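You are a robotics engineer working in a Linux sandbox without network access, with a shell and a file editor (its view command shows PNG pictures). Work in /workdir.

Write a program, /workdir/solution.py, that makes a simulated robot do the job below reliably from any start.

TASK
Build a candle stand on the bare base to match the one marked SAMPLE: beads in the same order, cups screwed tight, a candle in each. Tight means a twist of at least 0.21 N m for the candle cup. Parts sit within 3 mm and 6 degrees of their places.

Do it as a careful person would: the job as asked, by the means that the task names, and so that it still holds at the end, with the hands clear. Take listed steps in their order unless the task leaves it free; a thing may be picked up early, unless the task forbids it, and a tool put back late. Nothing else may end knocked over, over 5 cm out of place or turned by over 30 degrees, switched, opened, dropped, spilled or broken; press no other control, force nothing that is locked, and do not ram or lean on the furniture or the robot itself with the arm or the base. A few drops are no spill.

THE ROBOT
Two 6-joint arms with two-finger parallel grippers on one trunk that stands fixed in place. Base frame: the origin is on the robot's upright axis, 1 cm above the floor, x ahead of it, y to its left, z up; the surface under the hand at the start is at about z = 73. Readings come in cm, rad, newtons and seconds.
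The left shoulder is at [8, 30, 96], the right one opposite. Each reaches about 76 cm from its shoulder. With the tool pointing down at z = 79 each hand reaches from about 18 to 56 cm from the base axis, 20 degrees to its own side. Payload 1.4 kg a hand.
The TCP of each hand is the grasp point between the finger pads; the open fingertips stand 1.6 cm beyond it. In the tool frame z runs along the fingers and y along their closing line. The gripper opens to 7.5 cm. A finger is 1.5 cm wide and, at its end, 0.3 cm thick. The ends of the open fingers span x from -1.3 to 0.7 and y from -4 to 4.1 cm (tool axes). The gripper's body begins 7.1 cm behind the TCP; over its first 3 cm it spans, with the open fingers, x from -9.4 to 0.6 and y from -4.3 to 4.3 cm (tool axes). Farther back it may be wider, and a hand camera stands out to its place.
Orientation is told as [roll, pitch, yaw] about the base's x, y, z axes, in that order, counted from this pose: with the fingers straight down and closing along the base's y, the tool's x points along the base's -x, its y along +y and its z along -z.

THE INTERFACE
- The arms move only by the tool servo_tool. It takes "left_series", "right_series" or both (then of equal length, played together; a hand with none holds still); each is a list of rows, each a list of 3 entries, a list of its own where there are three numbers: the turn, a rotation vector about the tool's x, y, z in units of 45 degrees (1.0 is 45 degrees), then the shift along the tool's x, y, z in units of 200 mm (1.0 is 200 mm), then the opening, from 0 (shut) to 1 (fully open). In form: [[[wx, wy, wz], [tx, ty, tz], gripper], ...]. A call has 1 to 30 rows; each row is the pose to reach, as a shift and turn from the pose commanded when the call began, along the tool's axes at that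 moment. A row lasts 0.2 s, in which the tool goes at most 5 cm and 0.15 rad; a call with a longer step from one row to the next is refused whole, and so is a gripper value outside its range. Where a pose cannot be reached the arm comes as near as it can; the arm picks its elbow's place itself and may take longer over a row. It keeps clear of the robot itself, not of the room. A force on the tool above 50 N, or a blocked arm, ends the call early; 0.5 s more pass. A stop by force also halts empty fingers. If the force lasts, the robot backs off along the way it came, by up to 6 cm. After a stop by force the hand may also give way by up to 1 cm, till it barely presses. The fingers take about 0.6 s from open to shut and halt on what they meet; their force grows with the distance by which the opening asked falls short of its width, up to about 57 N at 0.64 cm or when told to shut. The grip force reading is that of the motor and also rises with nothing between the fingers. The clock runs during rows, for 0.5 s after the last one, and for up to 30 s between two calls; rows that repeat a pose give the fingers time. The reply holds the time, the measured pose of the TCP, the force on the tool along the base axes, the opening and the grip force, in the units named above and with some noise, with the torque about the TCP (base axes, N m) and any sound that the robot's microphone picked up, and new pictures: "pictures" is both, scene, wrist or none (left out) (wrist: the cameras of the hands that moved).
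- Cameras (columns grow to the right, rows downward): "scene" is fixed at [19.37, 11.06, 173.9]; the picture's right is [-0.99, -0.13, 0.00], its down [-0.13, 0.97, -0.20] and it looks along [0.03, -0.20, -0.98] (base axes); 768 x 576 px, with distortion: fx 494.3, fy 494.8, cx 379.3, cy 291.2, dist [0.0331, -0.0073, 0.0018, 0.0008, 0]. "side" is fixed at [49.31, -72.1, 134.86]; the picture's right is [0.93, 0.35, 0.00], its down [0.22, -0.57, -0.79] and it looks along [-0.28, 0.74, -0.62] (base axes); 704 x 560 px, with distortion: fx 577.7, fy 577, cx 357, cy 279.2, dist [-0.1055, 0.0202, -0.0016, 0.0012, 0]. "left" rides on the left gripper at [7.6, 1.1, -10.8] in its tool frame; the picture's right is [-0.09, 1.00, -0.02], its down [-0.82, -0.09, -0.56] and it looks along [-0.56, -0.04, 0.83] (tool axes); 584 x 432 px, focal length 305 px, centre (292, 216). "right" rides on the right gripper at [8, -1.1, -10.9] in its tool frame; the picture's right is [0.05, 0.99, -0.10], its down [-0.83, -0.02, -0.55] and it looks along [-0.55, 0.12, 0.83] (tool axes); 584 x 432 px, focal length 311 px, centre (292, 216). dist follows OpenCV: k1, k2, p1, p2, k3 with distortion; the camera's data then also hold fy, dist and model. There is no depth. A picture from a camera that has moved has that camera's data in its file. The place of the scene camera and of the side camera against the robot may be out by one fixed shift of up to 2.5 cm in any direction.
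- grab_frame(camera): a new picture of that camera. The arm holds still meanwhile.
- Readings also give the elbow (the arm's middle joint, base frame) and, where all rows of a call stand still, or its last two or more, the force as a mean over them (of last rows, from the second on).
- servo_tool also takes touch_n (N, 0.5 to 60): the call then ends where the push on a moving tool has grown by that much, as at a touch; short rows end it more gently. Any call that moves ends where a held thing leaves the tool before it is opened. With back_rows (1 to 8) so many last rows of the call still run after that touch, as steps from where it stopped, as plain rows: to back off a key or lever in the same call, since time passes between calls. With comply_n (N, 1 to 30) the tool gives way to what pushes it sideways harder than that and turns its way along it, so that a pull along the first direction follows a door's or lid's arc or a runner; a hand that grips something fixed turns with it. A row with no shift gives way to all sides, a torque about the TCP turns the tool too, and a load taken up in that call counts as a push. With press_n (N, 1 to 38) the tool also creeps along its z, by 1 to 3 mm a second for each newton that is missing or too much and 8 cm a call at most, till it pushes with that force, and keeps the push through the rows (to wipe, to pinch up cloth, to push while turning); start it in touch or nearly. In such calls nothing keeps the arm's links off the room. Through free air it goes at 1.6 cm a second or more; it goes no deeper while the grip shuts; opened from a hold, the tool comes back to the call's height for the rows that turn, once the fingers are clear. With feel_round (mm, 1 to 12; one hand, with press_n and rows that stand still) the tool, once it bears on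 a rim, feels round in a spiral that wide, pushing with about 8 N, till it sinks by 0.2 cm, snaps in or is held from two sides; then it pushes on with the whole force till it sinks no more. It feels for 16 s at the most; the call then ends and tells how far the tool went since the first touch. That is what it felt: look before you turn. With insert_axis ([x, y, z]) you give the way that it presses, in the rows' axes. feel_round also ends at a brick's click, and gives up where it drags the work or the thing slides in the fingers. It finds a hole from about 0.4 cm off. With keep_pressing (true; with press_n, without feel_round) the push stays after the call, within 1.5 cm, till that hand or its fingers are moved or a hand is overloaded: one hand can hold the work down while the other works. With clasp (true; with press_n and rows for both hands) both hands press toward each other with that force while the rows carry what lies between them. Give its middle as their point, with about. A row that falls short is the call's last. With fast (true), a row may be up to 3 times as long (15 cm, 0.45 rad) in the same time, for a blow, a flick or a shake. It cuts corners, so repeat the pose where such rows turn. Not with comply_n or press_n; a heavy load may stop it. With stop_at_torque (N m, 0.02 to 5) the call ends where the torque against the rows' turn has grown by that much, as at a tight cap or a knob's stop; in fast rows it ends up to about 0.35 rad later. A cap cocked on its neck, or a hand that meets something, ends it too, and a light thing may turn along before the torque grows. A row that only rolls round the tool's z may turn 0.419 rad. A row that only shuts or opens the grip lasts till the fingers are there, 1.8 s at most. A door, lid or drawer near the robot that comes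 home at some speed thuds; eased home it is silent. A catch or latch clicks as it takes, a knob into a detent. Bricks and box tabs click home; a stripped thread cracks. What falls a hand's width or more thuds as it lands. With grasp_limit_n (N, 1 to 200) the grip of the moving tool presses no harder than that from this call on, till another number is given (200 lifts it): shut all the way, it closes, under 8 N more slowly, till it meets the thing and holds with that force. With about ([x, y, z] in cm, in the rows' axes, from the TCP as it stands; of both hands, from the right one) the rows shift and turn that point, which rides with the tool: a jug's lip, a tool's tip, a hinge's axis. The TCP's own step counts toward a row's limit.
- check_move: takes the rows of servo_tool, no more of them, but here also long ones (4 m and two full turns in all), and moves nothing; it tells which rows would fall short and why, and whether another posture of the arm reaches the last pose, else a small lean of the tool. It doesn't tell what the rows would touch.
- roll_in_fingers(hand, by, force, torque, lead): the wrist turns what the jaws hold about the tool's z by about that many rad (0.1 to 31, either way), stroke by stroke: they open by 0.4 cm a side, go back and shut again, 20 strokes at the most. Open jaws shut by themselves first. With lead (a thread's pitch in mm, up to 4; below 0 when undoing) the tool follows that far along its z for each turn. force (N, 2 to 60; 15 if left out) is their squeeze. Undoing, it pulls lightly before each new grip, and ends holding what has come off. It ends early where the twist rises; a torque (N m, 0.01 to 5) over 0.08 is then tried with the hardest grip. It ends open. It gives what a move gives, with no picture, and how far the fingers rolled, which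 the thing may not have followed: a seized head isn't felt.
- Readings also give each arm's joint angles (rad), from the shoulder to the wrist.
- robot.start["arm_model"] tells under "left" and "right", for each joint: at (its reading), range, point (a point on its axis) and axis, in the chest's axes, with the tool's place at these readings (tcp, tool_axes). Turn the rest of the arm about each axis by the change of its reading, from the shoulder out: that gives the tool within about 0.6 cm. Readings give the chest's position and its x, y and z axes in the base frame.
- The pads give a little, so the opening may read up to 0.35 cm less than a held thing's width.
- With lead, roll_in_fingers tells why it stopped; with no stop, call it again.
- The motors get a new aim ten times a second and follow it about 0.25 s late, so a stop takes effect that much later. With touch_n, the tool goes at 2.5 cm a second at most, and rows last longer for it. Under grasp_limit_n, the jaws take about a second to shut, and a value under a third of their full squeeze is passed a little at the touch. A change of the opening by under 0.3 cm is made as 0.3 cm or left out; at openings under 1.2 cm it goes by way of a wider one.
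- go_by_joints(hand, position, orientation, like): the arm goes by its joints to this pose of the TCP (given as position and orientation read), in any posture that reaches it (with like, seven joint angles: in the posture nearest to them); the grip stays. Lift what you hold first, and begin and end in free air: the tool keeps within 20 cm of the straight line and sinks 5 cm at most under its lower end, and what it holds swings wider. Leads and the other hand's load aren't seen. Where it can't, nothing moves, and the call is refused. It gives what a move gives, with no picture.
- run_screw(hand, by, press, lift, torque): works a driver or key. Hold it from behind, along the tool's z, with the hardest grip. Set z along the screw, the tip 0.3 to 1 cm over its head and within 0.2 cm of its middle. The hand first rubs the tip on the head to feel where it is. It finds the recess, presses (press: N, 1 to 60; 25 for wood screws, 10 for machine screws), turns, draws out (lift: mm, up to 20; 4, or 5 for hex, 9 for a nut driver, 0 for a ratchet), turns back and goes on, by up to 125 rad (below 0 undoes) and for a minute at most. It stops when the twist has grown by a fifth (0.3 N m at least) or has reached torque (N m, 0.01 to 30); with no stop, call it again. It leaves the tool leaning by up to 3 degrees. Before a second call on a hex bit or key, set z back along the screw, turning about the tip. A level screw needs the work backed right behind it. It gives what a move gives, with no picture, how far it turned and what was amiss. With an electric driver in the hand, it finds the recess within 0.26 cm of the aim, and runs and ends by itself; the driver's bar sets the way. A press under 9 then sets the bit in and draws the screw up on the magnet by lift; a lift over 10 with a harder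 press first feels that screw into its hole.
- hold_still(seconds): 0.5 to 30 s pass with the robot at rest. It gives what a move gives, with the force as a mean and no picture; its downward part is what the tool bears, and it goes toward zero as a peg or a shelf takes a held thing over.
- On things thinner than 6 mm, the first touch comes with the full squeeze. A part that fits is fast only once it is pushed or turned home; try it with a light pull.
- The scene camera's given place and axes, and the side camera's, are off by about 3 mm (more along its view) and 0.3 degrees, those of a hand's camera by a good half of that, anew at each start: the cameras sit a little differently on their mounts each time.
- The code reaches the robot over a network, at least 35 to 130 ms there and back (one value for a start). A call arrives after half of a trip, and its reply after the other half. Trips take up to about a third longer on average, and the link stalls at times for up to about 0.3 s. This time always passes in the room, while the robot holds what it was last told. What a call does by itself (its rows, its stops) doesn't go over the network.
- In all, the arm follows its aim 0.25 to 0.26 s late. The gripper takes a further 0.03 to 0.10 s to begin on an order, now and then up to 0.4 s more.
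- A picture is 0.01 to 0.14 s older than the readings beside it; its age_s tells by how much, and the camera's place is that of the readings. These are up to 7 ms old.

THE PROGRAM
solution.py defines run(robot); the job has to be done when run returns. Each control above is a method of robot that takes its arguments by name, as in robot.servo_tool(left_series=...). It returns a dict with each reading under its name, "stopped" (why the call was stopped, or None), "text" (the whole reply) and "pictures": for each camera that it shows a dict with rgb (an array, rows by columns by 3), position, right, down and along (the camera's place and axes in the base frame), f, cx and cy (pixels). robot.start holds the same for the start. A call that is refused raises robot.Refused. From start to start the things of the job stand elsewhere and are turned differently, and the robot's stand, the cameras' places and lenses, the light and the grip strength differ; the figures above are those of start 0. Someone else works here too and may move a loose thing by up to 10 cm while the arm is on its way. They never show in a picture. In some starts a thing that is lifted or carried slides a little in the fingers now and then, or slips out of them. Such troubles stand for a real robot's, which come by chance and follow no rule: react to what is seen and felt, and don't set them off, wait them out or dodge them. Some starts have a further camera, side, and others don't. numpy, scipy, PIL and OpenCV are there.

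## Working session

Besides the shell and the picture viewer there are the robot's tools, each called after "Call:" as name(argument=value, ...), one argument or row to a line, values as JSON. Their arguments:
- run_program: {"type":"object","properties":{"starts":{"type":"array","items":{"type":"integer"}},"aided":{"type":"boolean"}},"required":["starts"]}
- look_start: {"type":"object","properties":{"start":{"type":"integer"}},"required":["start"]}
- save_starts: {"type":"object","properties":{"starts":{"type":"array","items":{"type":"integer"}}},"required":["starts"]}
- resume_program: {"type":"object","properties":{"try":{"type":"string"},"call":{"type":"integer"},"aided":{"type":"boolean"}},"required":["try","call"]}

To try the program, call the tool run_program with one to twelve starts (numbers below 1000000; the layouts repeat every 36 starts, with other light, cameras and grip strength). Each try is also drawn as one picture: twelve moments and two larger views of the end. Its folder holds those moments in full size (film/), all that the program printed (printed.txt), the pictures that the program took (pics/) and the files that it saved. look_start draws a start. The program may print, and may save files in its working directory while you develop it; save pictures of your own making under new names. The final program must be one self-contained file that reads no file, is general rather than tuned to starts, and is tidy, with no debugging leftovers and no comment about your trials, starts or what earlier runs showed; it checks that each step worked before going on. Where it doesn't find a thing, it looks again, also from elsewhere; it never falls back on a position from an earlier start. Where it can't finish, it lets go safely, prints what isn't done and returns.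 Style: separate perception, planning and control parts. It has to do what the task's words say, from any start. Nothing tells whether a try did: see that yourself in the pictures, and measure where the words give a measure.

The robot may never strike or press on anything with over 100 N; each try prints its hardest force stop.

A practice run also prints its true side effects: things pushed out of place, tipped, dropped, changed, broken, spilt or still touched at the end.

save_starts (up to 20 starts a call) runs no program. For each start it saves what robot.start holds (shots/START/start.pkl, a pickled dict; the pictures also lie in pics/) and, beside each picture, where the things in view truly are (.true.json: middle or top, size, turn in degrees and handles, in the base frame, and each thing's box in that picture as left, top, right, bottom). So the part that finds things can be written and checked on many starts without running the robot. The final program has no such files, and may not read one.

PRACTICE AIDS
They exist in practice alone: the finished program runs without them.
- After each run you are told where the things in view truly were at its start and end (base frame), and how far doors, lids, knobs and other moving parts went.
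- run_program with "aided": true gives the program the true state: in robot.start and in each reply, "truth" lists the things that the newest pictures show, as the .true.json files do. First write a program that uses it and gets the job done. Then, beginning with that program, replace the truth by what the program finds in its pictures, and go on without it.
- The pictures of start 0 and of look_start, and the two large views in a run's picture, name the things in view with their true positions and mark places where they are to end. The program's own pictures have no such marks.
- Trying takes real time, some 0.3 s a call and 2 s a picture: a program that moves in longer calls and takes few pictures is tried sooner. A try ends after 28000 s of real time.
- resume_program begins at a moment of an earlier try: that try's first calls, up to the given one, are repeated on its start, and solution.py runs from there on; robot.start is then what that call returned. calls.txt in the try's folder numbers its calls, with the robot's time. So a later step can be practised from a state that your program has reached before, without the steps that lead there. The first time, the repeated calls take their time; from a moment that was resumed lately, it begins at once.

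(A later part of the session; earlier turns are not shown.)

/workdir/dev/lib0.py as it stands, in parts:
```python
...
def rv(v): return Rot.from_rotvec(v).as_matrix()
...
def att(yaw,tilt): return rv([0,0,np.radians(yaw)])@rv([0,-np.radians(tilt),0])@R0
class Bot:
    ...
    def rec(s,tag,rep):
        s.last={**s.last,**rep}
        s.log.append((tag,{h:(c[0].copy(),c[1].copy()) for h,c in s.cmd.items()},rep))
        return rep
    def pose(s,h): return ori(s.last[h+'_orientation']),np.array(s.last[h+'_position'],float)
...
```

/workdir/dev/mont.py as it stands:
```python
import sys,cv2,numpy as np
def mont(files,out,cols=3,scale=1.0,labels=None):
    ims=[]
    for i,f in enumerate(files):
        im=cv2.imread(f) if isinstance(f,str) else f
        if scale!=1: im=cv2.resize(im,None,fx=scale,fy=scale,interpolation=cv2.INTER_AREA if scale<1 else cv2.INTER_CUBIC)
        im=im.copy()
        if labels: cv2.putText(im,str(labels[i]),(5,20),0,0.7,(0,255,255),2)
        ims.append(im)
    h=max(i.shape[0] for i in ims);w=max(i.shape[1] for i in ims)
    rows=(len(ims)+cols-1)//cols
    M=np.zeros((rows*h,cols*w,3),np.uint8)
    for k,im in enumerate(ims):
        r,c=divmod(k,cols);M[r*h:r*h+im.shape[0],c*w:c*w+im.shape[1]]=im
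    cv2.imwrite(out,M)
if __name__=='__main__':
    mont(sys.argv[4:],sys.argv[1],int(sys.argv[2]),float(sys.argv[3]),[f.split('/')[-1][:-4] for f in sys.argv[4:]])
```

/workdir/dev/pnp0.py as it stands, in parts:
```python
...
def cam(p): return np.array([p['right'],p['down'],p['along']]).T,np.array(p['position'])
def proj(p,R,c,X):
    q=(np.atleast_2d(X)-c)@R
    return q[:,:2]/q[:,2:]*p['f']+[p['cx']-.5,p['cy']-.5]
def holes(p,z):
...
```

View /workdir/view/a.png

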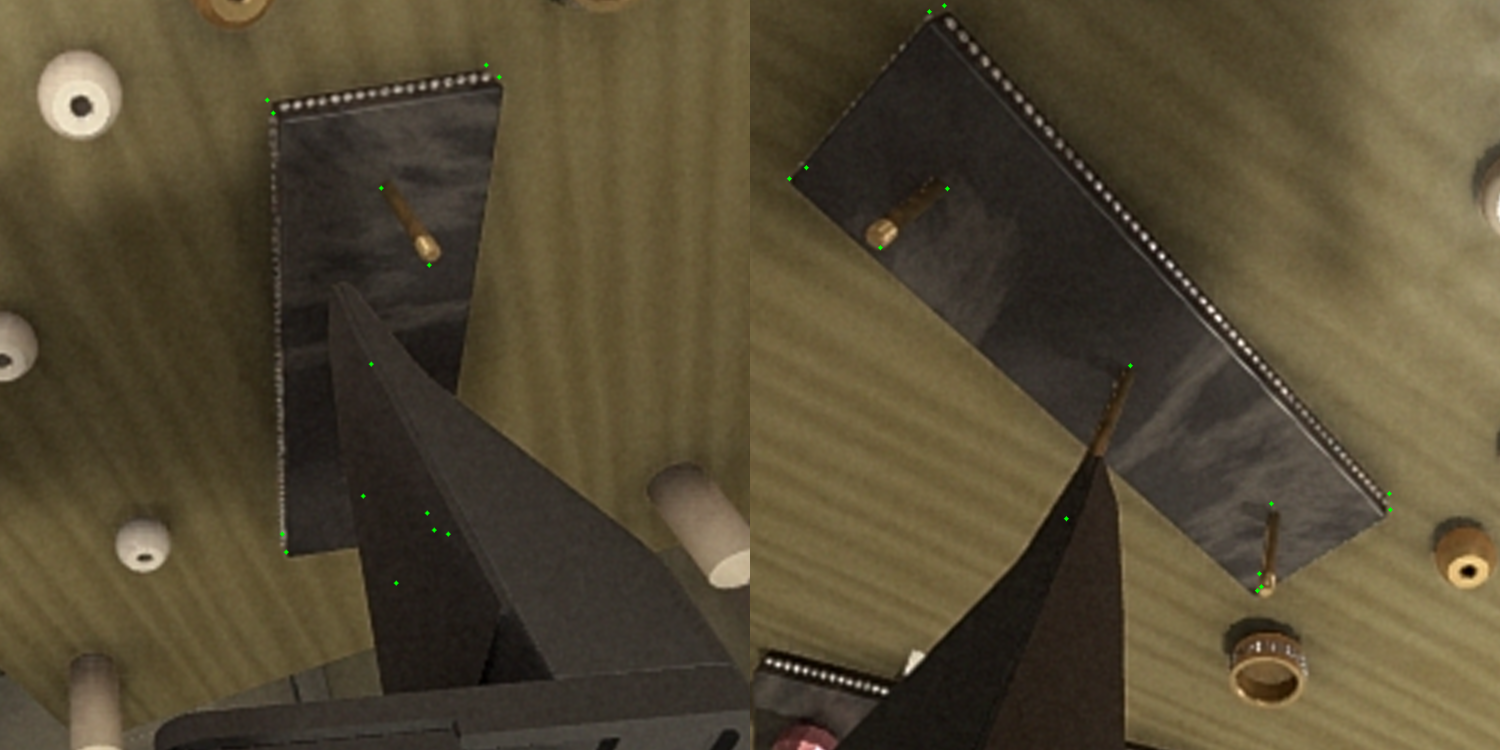

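```bash
cd /workdir; cat > dev/lib1.py <<'E'
import sys,os; sys.path.insert(0,'/workdir/dev')
import builtins
_f=None
def P(*a):
    global _f
    if _f is None: _f=open('out.txt','w')
    print(*a,file=_f,flush=True)
import lib0; lib0.print=P
from lib0 import *
from pnp0 import cam,proj,holes,least_squares
def startno(): return int(os.getcwd().split('start')[-1].split('_')[0])
class Bot1(Bot):
    def move(s,h,R=None,p=None,**kw):
        rep=super().move(h,R,p,**kw)
        if rep['stopped'] or 'press_n' in kw:
            P('TEXT',[l for l in rep['text'].split('\n') if not l.startswith(('left_','right_','chest'))]); s.cmd[h]=s.pose(h)
        return rep
    def rel(s,h,d,**kw): return s.move(h,None,s.cmd[h][1]+np.array(d,float),**kw)
    def truth(s):
        return s.rec('scene',s.r.grab_frame(camera='scene'))['truth']
    def near(s,name,xy,fresh=True):
        T=s.truth() if fresh else s.last['truth']
        return min((t for t in T if name in t['name']),key=lambda t:np.linalg.norm(np.array(t['centre'][:len(xy)])-xy))
    def err(s,h):
        rep=s.rec('pic',s.r.grab_frame(camera=h)); p=rep['pictures'][h]; T=s.truth()
        B=np.array([[*t['centre'][:2],t['foot_top_z'][1]] for t in T if 'bead' in t['name']])
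        B=B[B[:,2]<B[:,2].min()+.3]
        H=holes(p,B[0,2]); R,c=cam(p); tcp=s.pose(h)[1]
        D=np.linalg.norm(H[:,None]-B[None],axis=2); ok=D.min(1)<2.2; X=B[D.argmin(1)][ok]; uv=proj(p,R,c,H[ok])
        f=lambda x:np.r_[(proj(p,rv(x[:3])@R,rv(x[:3])@(c-tcp)+tcp+x[3:],X)-uv).ravel()*2,x[:3]/.03,x[3:]/.4]
        x=least_squares(f,np.zeros(6)).x; P('err',ok.sum(),np.degrees(x[:3]),x[3:]); return rv(x[:3]),x[3:]
    def save(s):
        for _,_,r in s.log:
            r['pictures']={k:v for k,v in r['pictures'].items() if k in('left','right')}
        super().save()
E
cat > solution.py <<'E'
import sys; sys.path.insert(0,'/workdir/dev')
from lib1 import *
def A(b):
    h='left'
    b.move('right',att(0,0),[28,-42,102])
    b.move(h,att(0,0),[36,15,92],pictures='wrist',hold=2)
    for ax in range(3):
        for sg in [1]*5+[-1]*9:
            d=np.zeros(3);d[ax]=.07*sg
            b.rel(h,d,pictures='wrist',tag='fine')
    b.rec('still',b.r.hold_still(seconds=5)); P(b.pose(h)[1]-b.cmd[h][1])
    rng=np.random.default_rng(0)
    for i in range(40):
        yaw=rng.uniform(-110,60); t=np.array([36,12,75])+rng.uniform(-4,4,3)*[1,2,0]
        R=rv([rng.uniform(-.2,.2),0,0])@att(yaw,rng.uniform(-15,10)); p=t+[0,0,rng.uniform(17,28)]
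        b.move(h,R,p,pictures='wrist',hold=1,tag='rand')
def B(b):
    h='right'
    b.move('left',att(0,0),[28,42,102])
    b.move(h,att(40,0),[33,3,97],hold=2); E,e=b.err(h)
    t=b.near('pearl',[23.2,.3]); c=np.array(t['centre'])
    R=E.T@att(70,0)
    b.move(h,R,c-e+[0,0,16],g=.7,pictures='wrist',hold=2)
    b.move(h,R,c-e+[0,0,6],pictures='wrist',hold=2)
    b.move(h,R,c-e+[0,0,1.0],pictures='wrist',hold=2)
    b.move(h,g=0,grasp_limit_n=20,pictures='wrist',hold=2)
    P(b.near('pearl',c))
    b.rel(h,[0,0,14],pictures='wrist'); P(b.near('pearl',c))
def C(b):
    h='left'
    t=b.near('base',[0,0]); c=np.array([*t['centre'][:2],t['foot_top_z'][1]])
    b.move('right',att(0,0),[28,-42,102])
    b.move(h,att(-30,0),[36,12,97],hold=2); E,e=b.err(h)
    R=E.T@att(-40,15)
    b.move(h,R,c-e+[0,0,6],g=.5,pictures='wrist',hold=2)
    b.move(h,R,c-e+[0,0,1],pictures='wrist',hold=2)
    b.move(h,R,c-e+[0,0,-2],pictures='wrist',hold=2)
    b.move(h,g=0,pictures='wrist',hold=2); P(b.near('base',c))
    b.rel(h,[0,0,3],step=1,pictures='wrist',hold=3); P(b.near('base',c))
    b.move(h,E.T@att(-80,15),b.cmd[h][1]+[-4,-5,0],step=1,pictures='wrist',hold=3); P(b.near('base',c))
    b.rel(h,[0,0,-3],step=1,pictures='wrist',hold=3); P(b.near('base',c))
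    b.move(h,g=.5,hold=2); b.rel(h,[-2,2,7]); P(b.near('base',c))
def run(robot):
    b=Bot1(robot)
    try: {4:A,40:A,76:A,0:B,112:C}[startno()](b)
    finally: b.save()
E
```

```text
(no output)
```

Call:
run_program(
  starts=[0,4,40,76,112],
  aided=true,
)

```text
start 0: the program crashed; ended at 1 s after 1 calls; force stops 0; side effects: none; picture: runs/004_start0/film.png
truly, at the start (base frame, cm): bare stand base middle [33.8, -7.1, 78.6], turned -99.0 degrees; crystal bead middle [47.8, 12.1, 74.1], turned -46.0 degrees; pearl bead middle [23.2, 0.3, 74.1], turned -117.0 degrees; wax candle middle [18.6, -22.3, 76.4], turned -17.0 degrees; metal bead middle [35.8, 9.3, 74.1], turned 10.0 degrees; pearl bead middle [25.8, 12.9, 74.1], turned -120.0 degrees; crystal bead middle [22.9, -34.9, 74.1], turned -149.0 degrees; metal bead middle [53.8, -0.8, 74.1], turned 74.0 degrees; wax candle middle [24.7, -16.2, 76.4], turned -149.0 degrees; crystal bead middle [31.3, 11.8, 74.1], turned -114.0 degrees; pearl bead middle [35.1, 27.7, 74.1], turned -128.0 degrees; wax candle middle [48.6, -19.7, 76.4], turned -65.0 degrees; candle cup middle [37.0, -34.3, 74.4], turned 68.0 degrees; candle cup middle [56.3, 5.2, 74.4], turned 112.0 degrees; candle cup middle [39.5, 16.5, 74.4], turned -111.0 degrees; earring box middle [45.7, 44.2, 73.9], turned -86.0 degrees
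truly, at the end (base frame, cm): bare stand base middle [33.8, -7.1, 78.6], turned -99.0 degrees; crystal bead middle [47.8, 12.1, 74.1], turned -46.0 degrees; pearl bead middle [23.2, 0.3, 74.1], turned -117.0 degrees; wax candle middle [18.6, -22.3, 76.4], turned -17.0 degrees; metal bead middle [35.8, 9.3, 74.1], turned 10.0 degrees; pearl bead middle [25.8, 12.9, 74.1], turned -120.0 degrees; crystal bead middle [22.9, -34.9, 74.1], turned -149.0 degrees; metal bead middle [53.8, -0.8, 74.1], turned 74.0 degrees; wax candle middle [24.7, -16.2, 76.4], turned -149.0 degrees; crystal bead middle [31.3, 11.8, 74.1], turned -114.0 degrees; pearl bead middle [35.1, 27.7, 74.1], turned -128.0 degrees; wax candle middle [48.6, -19.7, 76.4], turned -65.0 degrees; candle cup middle [37.0, -34.3, 74.4], turned 68.0 degrees; candle cup middle [56.3, 5.2, 74.4], turned 112.0 degrees; candle cup middle [39.5, 16.5, 74.4], turned -111.0 degrees; earring box middle [45.7, 44.2, 73.9], turned -86.0 degrees
Traceback (most recent call last):
  File "solution.py", line 45, in run
    try: {4:A,40:A,76:A,0:B,112:C}[startno()](b)
         ~~~~~~~~~~~~~~~~~~~~~~~~~~~~~~~~~~~~^^^
  File "solution.py", line 19, in B
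    b.move('left',att(0,0),[28,42,102])
    ~~~~~~^^^^^^^^^^^^^^^^^^^^^^^^^^^^^
  File "/workdir/dev/lib1.py", line 14, in move
    rep=super().move(h,R,p,**kw)
  File "/workdir/dev/lib0.py", line 31, in move
    print(tag,h,'t=%.1f real %.1f'%(rep['t'],time.time()-t),'err',np.round(pm-p,2),np.round(np.degrees(logR(Rm@R.T)),1),'F',rep[h+'_force'],rep[h+'_wrist_torque'],'w',rep[h+'_grip_width'],rep[h+'_grip_force'],rep['stopped'])
    ~~~~~^^^^^^^^^^^^^^^^^^^^^^^^^^^^^^^^^^^^^^^^^^^^^^^^^^^^^^^^^^^^^^^^^^^^^^^^^^^^^^^^^^^^^^^^^^^^^^^^^^^^^^^^^^^^^^^^^^^^^^^^^^^^^^^^^^^^^^^^^^^^^^^^^^^^^^^^^^^^^^^^^^^^^^^^^^^^^^^^^^^^^^^^^^^^^^^^^^^^^^^^^^^^^^^^^^^^^^^
  File "/workdir/dev/lib1.py", line 7, in P
    print(*a,file=_f,flush=True)
    ~~~~~^^^^^^^^^^^^^^^^^^^^^^^
TypeError: P() got an unexpected keyword argument 'file'

start 4: the program crashed; ended at 3 s after 1 calls; force stops 0; side effects: none; picture: runs/004_start4/film.png
truly, at the start (base frame, cm): bare stand base middle [46.1, -3.5, 80.2], turned 70.0 degrees; crystal bead middle [28.4, 29.6, 75.8], turned 33.0 degrees; pearl bead middle [41.0, 12.4, 75.8], turned -151.0 degrees; wax candle middle [24.4, -17.8, 78.0], turned -159.0 degrees; metal bead middle [44.8, 30.8, 75.8], turned -42.0 degrees; pearl bead middle [32.5, -8.5, 75.8], turned 135.0 degrees; crystal bead middle [34.1, 14.5, 75.8], turned -165.0 degrees; metal bead middle [46.9, 13.2, 75.8], turned 26.0 degrees; wax candle middle [27.0, 9.3, 78.0], turned 56.0 degrees; crystal bead middle [45.5, 44.9, 75.8], turned -16.0 degrees; pearl bead middle [33.2, 5.2, 75.8], turned -153.0 degrees; wax candle middle [58.1, -20.7, 78.0], turned 138.0 degrees; candle cup middle [25.9, 2.1, 76.0], turned 12.0 degrees; candle cup middle [57.7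, 8.9, 76.0], turned -69.0 degrees; candle cup middle [40.3, 33.5, 76.0], turned -161.0 degrees
truly, at the end (base frame, cm): bare stand base middle [46.1, -3.5, 80.2], turned 70.0 degrees; crystal bead middle [28.4, 29.6, 75.8], turned 33.0 degrees; pearl bead middle [41.0, 12.4, 75.8], turned -151.0 degrees; wax candle middle [24.4, -17.8, 78.0], turned -159.0 degrees; metal bead middle [44.8, 30.8, 75.8], turned -42.0 degrees; pearl bead middle [32.5, -8.5, 75.8], turned 135.0 degrees; crystal bead middle [34.1, 14.5, 75.8], turned -165.0 degrees; metal bead middle [46.9, 13.2, 75.8], turned 26.0 degrees; wax candle middle [27.0, 9.3, 78.0], turned 56.0 degrees; crystal bead middle [45.5, 44.9, 75.8], turned -16.0 degrees; pearl bead middle [33.2, 5.2, 75.8], turned -153.0 degrees; wax candle middle [58.1, -20.7, 78.0], turned 138.0 degrees; candle cup middle [25.9, 2.1, 76.0], turned 12.0 degrees; candle cup middle [57.7, 8.9, 76.0], turned -69.0 degrees; candle cup middle [40.3, 33.5, 76.0], turned -161.0 degrees
Traceback (most recent call last):
  File "solution.py", line 45, in run
    try: {4:A,40:A,76:A,0:B,112:C}[startno()](b)
         ~~~~~~~~~~~~~~~~~~~~~~~~~~~~~~~~~~~~^^^
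  File "solution.py", line 5, in A
    b.move('right',att(0,0),[28,-42,102])
    ~~~~~~^^^^^^^^^^^^^^^^^^^^^^^^^^^^^^^
  File "/workdir/dev/lib1.py", line 14, in move
    rep=super().move(h,R,p,**kw)
  File "/workdir/dev/lib0.py", line 31, in move
    print(tag,h,'t=%.1f real %.1f'%(rep['t'],time.time()-t),'err',np.round(pm-p,2),np.round(np.degrees(logR(Rm@R.T)),1),'F',rep[h+'_force'],rep[h+'_wrist_torque'],'w',rep[h+'_grip_width'],rep[h+'_grip_force'],rep['stopped'])
    ~~~~~^^^^^^^^^^^^^^^^^^^^^^^^^^^^^^^^^^^^^^^^^^^^^^^^^^^^^^^^^^^^^^^^^^^^^^^^^^^^^^^^^^^^^^^^^^^^^^^^^^^^^^^^^^^^^^^^^^^^^^^^^^^^^^^^^^^^^^^^^^^^^^^^^^^^^^^^^^^^^^^^^^^^^^^^^^^^^^^^^^^^^^^^^^^^^^^^^^^^^^^^^^^^^^^^^^^^^^^
  File "/workdir/dev/lib1.py", line 7, in P
    print(*a,file=_f,flush=True)
    ~~~~~^^^^^^^^^^^^^^^^^^^^^^^
TypeError: P() got an unexpected keyword argument 'file'

start 40: the program crashed; ended at 3 s after 1 calls; force stops 0; side effects: none; picture: runs/004_start40/film.png
truly, at the start (base frame, cm): bare stand base middle [46.1, -3.5, 80.2], turned 70.0 degrees; crystal bead middle [28.4, 29.6, 75.8], turned 33.0 degrees; pearl bead middle [41.0, 12.4, 75.8], turned -151.0 degrees; wax candle middle [24.4, -17.8, 78.0], turned -159.0 degrees; metal bead middle [44.8, 30.8, 75.8], turned -42.0 degrees; pearl bead middle [32.5, -8.5, 75.8], turned 135.0 degrees; crystal bead middle [34.1, 14.5, 75.8], turned -165.0 degrees; metal bead middle [46.9, 13.2, 75.8], turned 26.0 degrees; wax candle middle [27.0, 9.3, 78.0], turned 56.0 degrees; crystal bead middle [45.5, 44.9, 75.8], turned -16.0 degrees; pearl bead middle [33.2, 5.2, 75.8], turned -153.0 degrees; wax candle middle [58.1, -20.7, 78.0], turned 138.0 degrees; candle cup middle [25.9, 2.1, 76.0],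 turned 12.0 degrees; candle cup middle [57.7, 8.9, 76.0], turned -69.0 degrees; candle cup middle [40.3, 33.5, 76.0], turned -161.0 degrees
truly, at the end (base frame, cm): bare stand base middle [46.1, -3.5, 80.2], turned 70.0 degrees; crystal bead middle [28.4, 29.6, 75.8], turned 33.0 degrees; pearl bead middle [41.0, 12.4, 75.8], turned -151.0 degrees; wax candle middle [24.4, -17.8, 78.0], turned -159.0 degrees; metal bead middle [44.8, 30.8, 75.8], turned -42.0 degrees; pearl bead middle [32.5, -8.5, 75.8], turned 135.0 degrees; crystal bead middle [34.1, 14.5, 75.8], turned -165.0 degrees; metal bead middle [46.9, 13.2, 75.8], turned 26.0 degrees; wax candle middle [27.0, 9.3, 78.0], turned 56.0 degrees; crystal bead middle [45.5, 44.9, 75.8], turned -16.0 degrees; pearl bead middle [33.2, 5.2, 75.8], turned -153.0 degrees; wax candle middle [58.1, -20.7, 78.0], turned 138.0 degrees; candle cup middle [25.9, 2.1, 76.0], turned 12.0 degrees; candle cup middle [57.7, 8.9, 76.0], turned -69.0 degrees; candle cup middle [40.3, 33.5, 76.0], turned -161.0 degrees
Traceback (most recent call last):
  File "solution.py", line 45, in run
    try: {4:A,40:A,76:A,0:B,112:C}[startno()](b)
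         ~~~~~~~~~~~~~~~~~~~~~~~~~~~~~~~~~~~~^^^
  File "solution.py", line 5, in A
    b.move('right',att(0,0),[28,-42,102])
    ~~~~~~^^^^^^^^^^^^^^^^^^^^^^^^^^^^^^^
  File "/workdir/dev/lib1.py", line 14, in move
    rep=super().move(h,R,p,**kw)
  File "/workdir/dev/lib0.py", line 31, in move
    print(tag,h,'t=%.1f real %.1f'%(rep['t'],time.time()-t),'err',np.round(pm-p,2),np.round(np.degrees(logR(Rm@R.T)),1),'F',rep[h+'_force'],rep[h+'_wrist_torque'],'w',rep[h+'_grip_width'],rep[h+'_grip_force'],rep['stopped'])
    ~~~~~^^^^^^^^^^^^^^^^^^^^^^^^^^^^^^^^^^^^^^^^^^^^^^^^^^^^^^^^^^^^^^^^^^^^^^^^^^^^^^^^^^^^^^^^^^^^^^^^^^^^^^^^^^^^^^^^^^^^^^^^^^^^^^^^^^^^^^^^^^^^^^^^^^^^^^^^^^^^^^^^^^^^^^^^^^^^^^^^^^^^^^^^^^^^^^^^^^^^^^^^^^^^^^^^^^^^^^^
  File "/workdir/dev/lib1.py", line 7, in P
    print(*a,file=_f,flush=True)
    ~~~~~^^^^^^^^^^^^^^^^^^^^^^^
TypeError: P() got an unexpected keyword argument 'file'

start 76: the program crashed; ended at 3 s after 1 calls; force stops 0; side effects: none; picture: runs/004_start76/film.png
truly, at the start (base frame, cm): bare stand base middle [46.1, -3.5, 80.2], turned 70.0 degrees; crystal bead middle [28.4, 29.7, 75.8], turned 33.0 degrees; pearl bead middle [41.0, 12.4, 75.8], turned -151.0 degrees; wax candle middle [24.4, -17.8, 78.0], turned -159.0 degrees; metal bead middle [44.8, 30.8, 75.8], turned -42.0 degrees; pearl bead middle [32.5, -8.5, 75.8], turned 135.0 degrees; crystal bead middle [34.0, 14.5, 75.8], turned -165.0 degrees; metal bead middle [46.9, 13.2, 75.8], turned 26.0 degrees; wax candle middle [27.0, 9.3, 78.0], turned 56.0 degrees; crystal bead middle [45.5, 44.9, 75.8], turned -16.0 degrees; pearl bead middle [33.2, 5.2, 75.8], turned -153.0 degrees; wax candle middle [58.1, -20.7, 78.0], turned 138.0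 degrees; candle cup middle [25.9, 2.1, 76.0], turned 12.0 degrees; candle cup middle [57.7, 8.9, 76.0], turned -69.0 degrees; candle cup middle [40.2, 33.5, 76.0], turned -161.0 degrees
truly, at the end (base frame, cm): bare stand base middle [46.1, -3.5, 80.2], turned 70.0 degrees; crystal bead middle [28.4, 29.7, 75.8], turned 33.0 degrees; pearl bead middle [41.0, 12.4, 75.8], turned -151.0 degrees; wax candle middle [24.4, -17.8, 78.0], turned -159.0 degrees; metal bead middle [44.8, 30.8, 75.8], turned -42.0 degrees; pearl bead middle [32.5, -8.5, 75.8], turned 135.0 degrees; crystal bead middle [34.0, 14.5, 75.8], turned -165.0 degrees; metal bead middle [46.9, 13.2, 75.8], turned 26.0 degrees; wax candle middle [27.0, 9.3, 78.0], turned 56.0 degrees; crystal bead middle [45.5, 44.9, 75.8], turned -16.0 degrees; pearl bead middle [33.2, 5.2, 75.8], turned -153.0 degrees; wax candle middle [58.1, -20.7, 78.0], turned 138.0 degrees; candle cup middle [25.9, 2.1, 76.0], turned 12.0 degrees; candle cup middle [57.7, 8.9, 76.0], turned -69.0 degrees; candle cup middle [40.2, 33.5, 76.0], turned -161.0 degrees
Traceback (most recent call last):
  File "solution.py", line 45, in run
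    try: {4:A,40:A,76:A,0:B,112:C}[startno()](b)
         ~~~~~~~~~~~~~~~~~~~~~~~~~~~~~~~~~~~~^^^
  File "solution.py", line 5, in A
    b.move('right',att(0,0),[28,-42,102])
    ~~~~~~^^^^^^^^^^^^^^^^^^^^^^^^^^^^^^^
  File "/workdir/dev/lib1.py", line 14, in move
    rep=super().move(h,R,p,**kw)
  File "/workdir/dev/lib0.py", line 31, in move
    print(tag,h,'t=%.1f real %.1f'%(rep['t'],time.time()-t),'err',np.round(pm-p,2),np.round(np.degrees(logR(Rm@R.T)),1),'F',rep[h+'_force'],rep[h+'_wrist_torque'],'w',rep[h+'_grip_width'],rep[h+'_grip_force'],rep['stopped'])
    ~~~~~^^^^^^^^^^^^^^^^^^^^^^^^^^^^^^^^^^^^^^^^^^^^^^^^^^^^^^^^^^^^^^^^^^^^^^^^^^^^^^^^^^^^^^^^^^^^^^^^^^^^^^^^^^^^^^^^^^^^^^^^^^^^^^^^^^^^^^^^^^^^^^^^^^^^^^^^^^^^^^^^^^^^^^^^^^^^^^^^^^^^^^^^^^^^^^^^^^^^^^^^^^^^^^^^^^^^^^^
  File "/workdir/dev/lib1.py", line 7, in P
    print(*a,file=_f,flush=True)
    ~~~~~^^^^^^^^^^^^^^^^^^^^^^^
TypeError: P() got an unexpected keyword argument 'file'

start 112: the program crashed; ended at 3 s after 2 calls; force stops 0; side effects: none; picture: runs/004_start112/film.png
truly, at the start (base frame, cm): bare stand base middle [46.1, -3.5, 80.2], turned 70.0 degrees; crystal bead middle [28.4, 29.6, 75.8], turned 33.0 degrees; pearl bead middle [41.0, 12.4, 75.8], turned -151.0 degrees; wax candle middle [24.4, -17.8, 78.0], turned -159.0 degrees; metal bead middle [44.8, 30.8, 75.8], turned -42.0 degrees; pearl bead middle [32.5, -8.5, 75.8], turned 135.0 degrees; crystal bead middle [34.1, 14.5, 75.8], turned -165.0 degrees; metal bead middle [46.9, 13.2, 75.8], turned 26.0 degrees; wax candle middle [27.0, 9.3, 78.0], turned 56.0 degrees; crystal bead middle [45.5, 44.9, 75.8], turned -16.0 degrees; pearl bead middle [33.2, 5.2, 75.8], turned -153.0 degrees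; wax candle middle [58.1, -20.7, 78.0], turned 138.0 degrees; candle cup middle [25.9, 2.1, 76.0], turned 12.0 degrees; candle cup middle [57.7, 8.9, 76.0], turned -69.0 degrees; candle cup middle [40.3, 33.5, 76.0], turned -161.0 degrees
truly, at the end (base frame, cm): bare stand base middle [46.1, -3.5, 80.2], turned 70.0 degrees; crystal bead middle [28.4, 29.6, 75.8], turned 33.0 degrees; pearl bead middle [41.0, 12.4, 75.8], turned -151.0 degrees; wax candle middle [24.4, -17.8, 78.0], turned -159.0 degrees; metal bead middle [44.8, 30.8, 75.8], turned -42.0 degrees; pearl bead middle [32.5, -8.5, 75.8], turned 135.0 degrees; crystal bead middle [34.1, 14.5, 75.8], turned -165.0 degrees; metal bead middle [46.9, 13.2, 75.8], turned 26.0 degrees; wax candle middle [27.0, 9.3, 78.0], turned 56.0 degrees; crystal bead middle [45.5, 44.9, 75.8], turned -16.0 degrees; pearl bead middle [33.2, 5.2, 75.8], turned -153.0 degrees; wax candle middle [58.1, -20.7, 78.0], turned 138.0 degrees; candle cup middle [25.9, 2.1, 76.0], turned 12.0 degrees; candle cup middle [57.7, 8.9, 76.0], turned -69.0 degrees; candle cup middle [40.3, 33.5, 76.0], turned -161.0 degrees
Traceback (most recent call last):
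  File "solution.py", line 45, in run
    try: {4:A,40:A,76:A,0:B,112:C}[startno()](b)
         ~~~~~~~~~~~~~~~~~~~~~~~~~~~~~~~~~~~~^^^
  File "solution.py", line 32, in C
    b.move('right',att(0,0),[28,-42,102])
    ~~~~~~^^^^^^^^^^^^^^^^^^^^^^^^^^^^^^^
  File "/workdir/dev/lib1.py", line 14, in move
    rep=super().move(h,R,p,**kw)
  File "/workdir/dev/lib0.py", line 31, in move
    print(tag,h,'t=%.1f real %.1f'%(rep['t'],time.time()-t),'err',np.round(pm-p,2),np.round(np.degrees(logR(Rm@R.T)),1),'F',rep[h+'_force'],rep[h+'_wrist_torque'],'w',rep[h+'_grip_width'],rep[h+'_grip_force'],rep['stopped'])
    ~~~~~^^^^^^^^^^^^^^^^^^^^^^^^^^^^^^^^^^^^^^^^^^^^^^^^^^^^^^^^^^^^^^^^^^^^^^^^^^^^^^^^^^^^^^^^^^^^^^^^^^^^^^^^^^^^^^^^^^^^^^^^^^^^^^^^^^^^^^^^^^^^^^^^^^^^^^^^^^^^^^^^^^^^^^^^^^^^^^^^^^^^^^^^^^^^^^^^^^^^^^^^^^^^^^^^^^^^^^^
  File "/workdir/dev/lib1.py", line 7, in P
    print(*a,file=_f,flush=True)
    ~~~~~^^^^^^^^^^^^^^^^^^^^^^^
TypeError: P() got an unexpected keyword argument 'file'
```

```bash
cd /workdir; sed -i 's/    print(\*a,file=_f/    builtins.print(*a,file=_f/' dev/lib1.py; sed -i 's/    finally: b.save()/    except Exception:\n        import traceback; P(traceback.format_exc())\n    finally: b.save()/' solution.py; cd /tmp && python3 -c "
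import sys; sys.path.insert(0,'/workdir/dev')
from lib1 import *
P('x')"; cat /tmp/out.txt; df -h /workdir
```

```text
x
Filesystem      Size  Used Avail Use% Mounted on
/dev/vda        252G  1.8G   80G   3% /
```

Call:
run_program(
  starts=[0,4,40,112],
  aided=true,
)

```text
start 0: the program ran to its end; ended at 16 s after 12 calls; force stops 0; side effects: none; picture: runs/005_start0/film.png
truly, at the start (base frame, cm): bare stand base middle [33.8, -7.1, 78.6], turned -99.0 degrees; crystal bead middle [47.8, 12.1, 74.1], turned -46.0 degrees; pearl bead middle [23.2, 0.3, 74.1], turned -117.0 degrees; wax candle middle [18.6, -22.3, 76.4], turned -17.0 degrees; metal bead middle [35.8, 9.3, 74.1], turned 10.0 degrees; pearl bead middle [25.8, 12.9, 74.1], turned -120.0 degrees; crystal bead middle [22.9, -34.9, 74.1], turned -149.0 degrees; metal bead middle [53.8, -0.8, 74.1], turned 74.0 degrees; wax candle middle [24.7, -16.2, 76.4], turned -149.0 degrees; crystal bead middle [31.3, 11.8, 74.1], turned -114.0 degrees; pearl bead middle [35.1, 27.7, 74.1], turned -128.0 degrees; wax candle middle [48.6, -19.7, 76.4], turned -65.0 degrees; candle cup middle [37.0, -34.3, 74.4], turned 68.0 degrees; candle cup middle [56.3, 5.2, 74.4], turned 112.0 degrees; candle cup middle [39.5, 16.5, 74.4], turned -111.0 degrees; earring box middle [45.7, 44.2, 73.9], turned -86.0 degrees
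truly, at the end (base frame, cm): bare stand base middle [33.8, -7.1, 78.6], turned -99.0 degrees; crystal bead middle [47.8, 12.1, 74.1], turned -46.0 degrees; pearl bead middle [23.7, 0.6, 74.1], turned -112.0 degrees; wax candle middle [18.6, -22.3, 76.4], turned -17.0 degrees; metal bead middle [35.8, 9.3, 74.1], turned 10.0 degrees; pearl bead middle [25.8, 12.9, 74.1], turned -120.0 degrees; crystal bead middle [22.9, -34.9, 74.1], turned -149.0 degrees; metal bead middle [53.8, -0.8, 74.1], turned 74.0 degrees; wax candle middle [24.7, -16.2, 76.4], turned -149.0 degrees; crystal bead middle [31.3, 11.8, 74.1], turned -114.0 degrees; pearl bead middle [35.1, 27.7, 74.1], turned -128.0 degrees; wax candle middle [48.6, -19.7, 76.4], turned -65.0 degrees; candle cup middle [37.0, -34.3, 74.4], turned 68.0 degrees; candle cup middle [56.3, 5.2, 74.4], turned 112.0 degrees; candle cup middle [39.5, 16.5, 74.4], turned -111.0 degrees; earring box middle [45.7, 44.2, 73.9], turned -86.0 degrees

start 4: the program ran to its end; ended at 141 s after 85 calls; force stops 0; side effects: none; picture: runs/005_start4/film.png
truly, at the start (base frame, cm): bare stand base middle [46.1, -3.5, 80.2], turned 70.0 degrees; crystal bead middle [28.4, 29.6, 75.8], turned 33.0 degrees; pearl bead middle [41.0, 12.4, 75.8], turned -151.0 degrees; wax candle middle [24.4, -17.8, 78.0], turned -159.0 degrees; metal bead middle [44.8, 30.8, 75.8], turned -42.0 degrees; pearl bead middle [32.5, -8.5, 75.8], turned 135.0 degrees; crystal bead middle [34.1, 14.5, 75.8], turned -165.0 degrees; metal bead middle [46.9, 13.2, 75.8], turned 26.0 degrees; wax candle middle [27.0, 9.3, 78.0], turned 56.0 degrees; crystal bead middle [45.5, 44.9, 75.8], turned -16.0 degrees; pearl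 bead middle [33.2, 5.2, 75.8], turned -153.0 degrees; wax candle middle [58.1, -20.7, 78.0], turned 138.0 degrees; candle cup middle [25.9, 2.1, 76.0], turned 12.0 degrees; candle cup middle [57.7, 8.9, 76.0], turned -69.0 degrees; candle cup middle [40.3, 33.5, 76.0], turned -161.0 degrees
truly, at the end (base frame, cm): bare stand base middle [46.1, -3.5, 80.2], turned 70.0 degrees; crystal bead middle [28.4, 29.6, 75.8], turned 33.0 degrees; pearl bead middle [41.0, 12.4, 75.8], turned -151.0 degrees; wax candle middle [24.4, -17.8, 78.0], turned -159.0 degrees; metal bead middle [44.8, 30.8, 75.8], turned -42.0 degrees; pearl bead middle [32.5, -8.5, 75.8], turned 135.0 degrees; crystal bead middle [34.1, 14.5, 75.8], turned -165.0 degrees; metal bead middle [46.9, 13.2, 75.8], turned 26.0 degrees; wax candle middle [27.0, 9.3, 78.0], turned 56.0 degrees; crystal bead middle [45.5, 44.9, 75.8], turned -16.0 degrees; pearl bead middle [33.2, 5.2, 75.8], turned -153.0 degrees; wax candle middle [58.1, -20.7, 78.0], turned 138.0 degrees; candle cup middle [25.9, 2.1, 76.0], turned 12.0 degrees; candle cup middle [57.7, 8.9, 76.0], turned -69.0 degrees; candle cup middle [40.3, 33.5, 76.0], turned -161.0 degrees; earring box middle [37.9, 59.6, 75.6], turned -69.0 degrees

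start 40: the program ran to its end; ended at 139 s after 85 calls; force stops 0; side effects: none; picture: runs/005_start40/film.png
truly, at the start (base frame, cm): bare stand base middle [46.1, -3.5, 80.2], turned 70.0 degrees; crystal bead middle [28.4, 29.6, 75.8], turned 33.0 degrees; pearl bead middle [41.0, 12.4, 75.8], turned -151.0 degrees; wax candle middle [24.4, -17.8, 78.0], turned -159.0 degrees; metal bead middle [44.8, 30.8, 75.8], turned -42.0 degrees; pearl bead middle [32.5, -8.5, 75.8], turned 135.0 degrees; crystal bead middle [34.1, 14.5, 75.8], turned -165.0 degrees; metal bead middle [46.9, 13.2, 75.8], turned 26.0 degrees; wax candle middle [27.0, 9.3, 78.0], turned 56.0 degrees; crystal bead middle [45.5, 44.9, 75.8], turned -16.0 degrees; pearl bead middle [33.2, 5.2, 75.8], turned -153.0 degrees; wax candle middle [58.1, -20.7, 78.0], turned 138.0 degrees; candle cup middle [25.9, 2.1, 76.0], turned 12.0 degrees; candle cup middle [57.7, 8.9, 76.0], turned -69.0 degrees; candle cup middle [40.3, 33.5, 76.0], turned -161.0 degrees
truly, at the end (base frame, cm): bare stand base middle [46.1, -3.5, 80.2], turned 70.0 degrees; crystal bead middle [28.4, 29.6, 75.8], turned 33.0 degrees; pearl bead middle [41.0, 12.4, 75.8], turned -151.0 degrees; wax candle middle [24.4, -17.8, 78.0], turned -159.0 degrees; metal bead middle [44.8, 30.8, 75.8], turned -42.0 degrees; pearl bead middle [32.5, -8.5, 75.8], turned 135.0 degrees; crystal bead middle [34.1, 14.5, 75.8], turned -165.0 degrees; metal bead middle [46.9, 13.2, 75.8], turned 26.0 degrees; wax candle middle [27.0, 9.3, 78.0], turned 56.0 degrees; crystal bead middle [45.5, 44.9, 75.8], turned -16.0 degrees; pearl bead middle [33.2, 5.2, 75.8], turned -153.0 degrees; wax candle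 middle [58.1, -20.7, 78.0], turned 138.0 degrees; candle cup middle [25.9, 2.1, 76.0], turned 12.0 degrees; candle cup middle [57.7, 8.9, 76.0], turned -69.0 degrees; candle cup middle [40.3, 33.5, 76.0], turned -161.0 degrees; earring box middle [37.9, 59.6, 75.6], turned -69.0 degrees

start 112: the program ran to its end; ended at 22 s after 19 calls; force stops 0; side effects: none; picture: runs/005_start112/film.png
truly, at the start (base frame, cm): bare stand base middle [46.1, -3.5, 80.2], turned 70.0 degrees; crystal bead middle [28.4, 29.6, 75.8], turned 33.0 degrees; pearl bead middle [41.0, 12.4, 75.8], turned -151.0 degrees; wax candle middle [24.4, -17.8, 78.0], turned -159.0 degrees; metal bead middle [44.8, 30.8, 75.8], turned -42.0 degrees; pearl bead middle [32.5, -8.5, 75.8], turned 135.0 degrees; crystal bead middle [34.1, 14.5, 75.8], turned -165.0 degrees; metal bead middle [46.9, 13.2, 75.8], turned 26.0 degrees; wax candle middle [27.0, 9.3, 78.0], turned 56.0 degrees; crystal bead middle [45.5, 44.9, 75.8], turned -16.0 degrees; pearl bead middle [33.2, 5.2, 75.8], turned -153.0 degrees; wax candle middle [58.1, -20.7, 78.0], turned 138.0 degrees; candle cup middle [25.9, 2.1, 76.0], turned 12.0 degrees; candle cup middle [57.7, 8.9, 76.0], turned -69.0 degrees; candle cup middle [40.3, 33.5, 76.0], turned -161.0 degrees
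truly, at the end (base frame, cm): bare stand base middle [41.0, -7.7, 80.2], turned 36.0 degrees; crystal bead middle [28.4, 29.6, 75.8], turned 33.0 degrees; pearl bead middle [41.0, 12.4, 75.8], turned -151.0 degrees; wax candle middle [24.4, -17.8, 78.0], turned -159.0 degrees; metal bead middle [44.8, 30.8, 75.8], turned -42.0 degrees; pearl bead middle [31.7, -7.9, 75.8], turned 122.0 degrees; crystal bead middle [34.1, 14.5, 75.8], turned -165.0 degrees; metal bead middle [46.9, 13.2, 75.8], turned 26.0 degrees; wax candle middle [27.0, 9.3, 78.0], turned 56.0 degrees; crystal bead middle [45.5, 44.9, 75.8], turned -16.0 degrees; pearl bead middle [33.2, 5.2, 75.8], turned -153.0 degrees; wax candle middle [58.1, -20.7, 78.0], turned 138.0 degrees; candle cup middle [25.9, 2.1, 76.0], turned 12.0 degrees; candle cup middle [57.7, 8.9, 76.0], turned -69.0 degrees; candle cup middle [40.3, 33.5, 76.0], turned -161.0 degrees; sample candle stand middle [72.1, -1.0, 83.8], turned -81.0 degrees
```

```bash
cd /workdir; sed "s/'size': \[[^]]*\], //" runs/005_start0/out.txt runs/005_start112/out.txt | cut -c1-200| grep -v '^ '; python3 dev/mont.py view/a.png 4 0.8 $(ls runs/005_start0/pics/*right.png | tail -4)  $(ls runs/005_start112/pics/*left.png | tail -7 | head -4)
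```

```text
move left t=1.5 real 0.8 err [-0.08  0.03 -0.04] [ 0.1 -0.2  0.1] F [-2.5, -1.0, -2.8] [0.07, -0.06, 0.06] w 7.5 0.1 None
move right t=4.1 real 1.4 err [-0.62 -3.31  0.32] [ 0.6 -0.4 -4.4] F [2.7, 2.4, 0.7] [-0.03, -0.01, -0.04] w 7.5 0.1 None
err 6 [ 0.65  0.74 -1.61] [-0.3  -0.32  0.17]
move right t=7.0 real 1.4 err [-0.81 -2.53  0.04] [ 0.2  0.2 -4.5] F [2.5, 2.5, 1.0] [-0.04, 0.0, 0.0] w 5.3 0.1 None
move right t=8.7 real 1.3 err [-0.78 -2.24  0.31] [ 0.9 -0.2 -4.4] F [1.4, 2.3, 1.2] [-0.04, 0.02, 0.0] w 5.3 0.0 None
move right t=10.1 real 1.2 err [-0.78 -2.26  0.34] [ 0.8 -0.2 -4.3] F [-0.8, -0.2, 1.9] [0.0, 0.03, -0.01] w 5.3 0.0 None
move right t=14.6 real 3.5 err [-0.85 -2.51  0.2 ] [ 0.1 -0.1 -4. ] F [-1.6, -1.2, 1.1] [-0.02, 0.0, -0.02] w 0.0 7.2 None
{'name': 'pearl bead', 'centre': [23.7, 0.6, 74.1], 'yaw': -112.0, 'tilt': 0, 'foot_top_z': [73.0, 75.2]}
move right t=16.2 real 1.2 err [-0.87 -2.73 -0.18] [-0.   0.  -3.9] F [1.8, 1.7, -1.0] [0.05, -0.03, 0.01] w 0.0 7.7 None
{'name': 'pearl bead', 'centre': [23.7, 0.6, 74.1], 'yaw': -112.0, 'tilt': 0, 'foot_top_z': [73.0, 75.2]}
move right t=3.0 real 1.4 err [-0.04 -0.03 -0.12] [-0.3  0.1  0.2] F [-3.6, 2.6, -2.3] [-0.11, -0.04, -0.05] w 7.49 0.0 None
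move left t=5.0 real 1.0 err [-0.05  0.14  0.06] [0.  0.  0.2] F [-1.5, 1.6, -0.3] [0.01, 0.01, 0.03] w 7.49 0.1 None
err 6 [-2.   -0.62 -3.17] [ 0.09 -0.38  0.12]
move left t=7.3 real 1.4 err [-1.02  1.72  1.09] [0. 1. 1.] F [-0.4, 1.2, 0.9] [-0.07, 0.03, 0.02] w 3.8 0.1 None
move left t=8.8 real 1.1 err [-1.67  2.12 -0.35] [1.5 2.6 0.7] F [-6.2, 5.0, -2.9] [0.0, 0.0, 0.01] w 3.8 0.1 None
move left t=10.0 real 1.1 err [-1.23  1.7   0.64] [0.4 1.2 0.7] F [2.4, -1.8, 0.7] [-0.01, 0.07, 0.03] w 3.8 0.0 None
move left t=11.7 real 1.6 err [-1.48  1.59  0.38] [0.2 1.6 0.6] F [4.0, -2.8, -0.1] [-0.11, -0.05, 0.03] w 0.39 55.6 None
{'name': 'bare stand base', 'centre': [46.2, -3.4, 80.2], 'yaw': 70.0, 'tilt': 0, 'foot_top_z': [74.7, 85.6]}
move left t=13.7 real 2.1 err [-2.41  2.37 -2.05] [2.8 4.8 0.8] F [-3.8, 3.8, -9.3] [0.03, 0.16, 0.04] w 0.39 56.2 None
{'name': 'bare stand base', 'centre': [45.1, -2.6, 80.4], 'yaw': 70.0, 'tilt': 2, 'foot_top_z': [74.7, 86.1]}
move left t=16.4 real 3.1 err [-1.64  3.19 -2.15] [4.9 3.2 1.7] F [-3.9, 4.2, -7.9] [0.29, -0.07, 0.06] w 0.39 56.5 None
{'name': 'bare stand base', 'centre': [41.0, -7.7, 80.2], 'yaw': 36.0, 'tilt': 0, 'foot_top_z': [74.7, 85.6]}
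move left t=18.4 real 2.2 err [-1.64  3.17  0.67] [4.  2.3 1.8] F [8.9, -8.1, 4.4] [-0.07, -0.06, 0.06] w 0.36 55.9 None
{'name': 'bare stand base', 'centre': [41.0, -7.7, 80.2], 'yaw': 36.0, 'tilt': 0, 'foot_top_z': [74.7, 85.6]}
move left t=20.0 real 0.9 err [-1.06  2.03  0.65] [1.1 1.3 1.3] F [5.6, -4.8, 1.6] [0.1, 0.05, 0.04] w 3.77 0.1 None
move left t=21.3 real 0.7 err [-0.98  1.86  0.35] [1.1 1.2 1.1] F [6.8, -7.0, 1.4] [-0.02, -0.08, 0.04] w 3.77 0.0 None
{'name': 'bare stand base', 'centre': [41.0, -7.7, 80.2], 'yaw': 36.0, 'tilt': 0, 'foot_top_z': [74.7, 85.6]}
```

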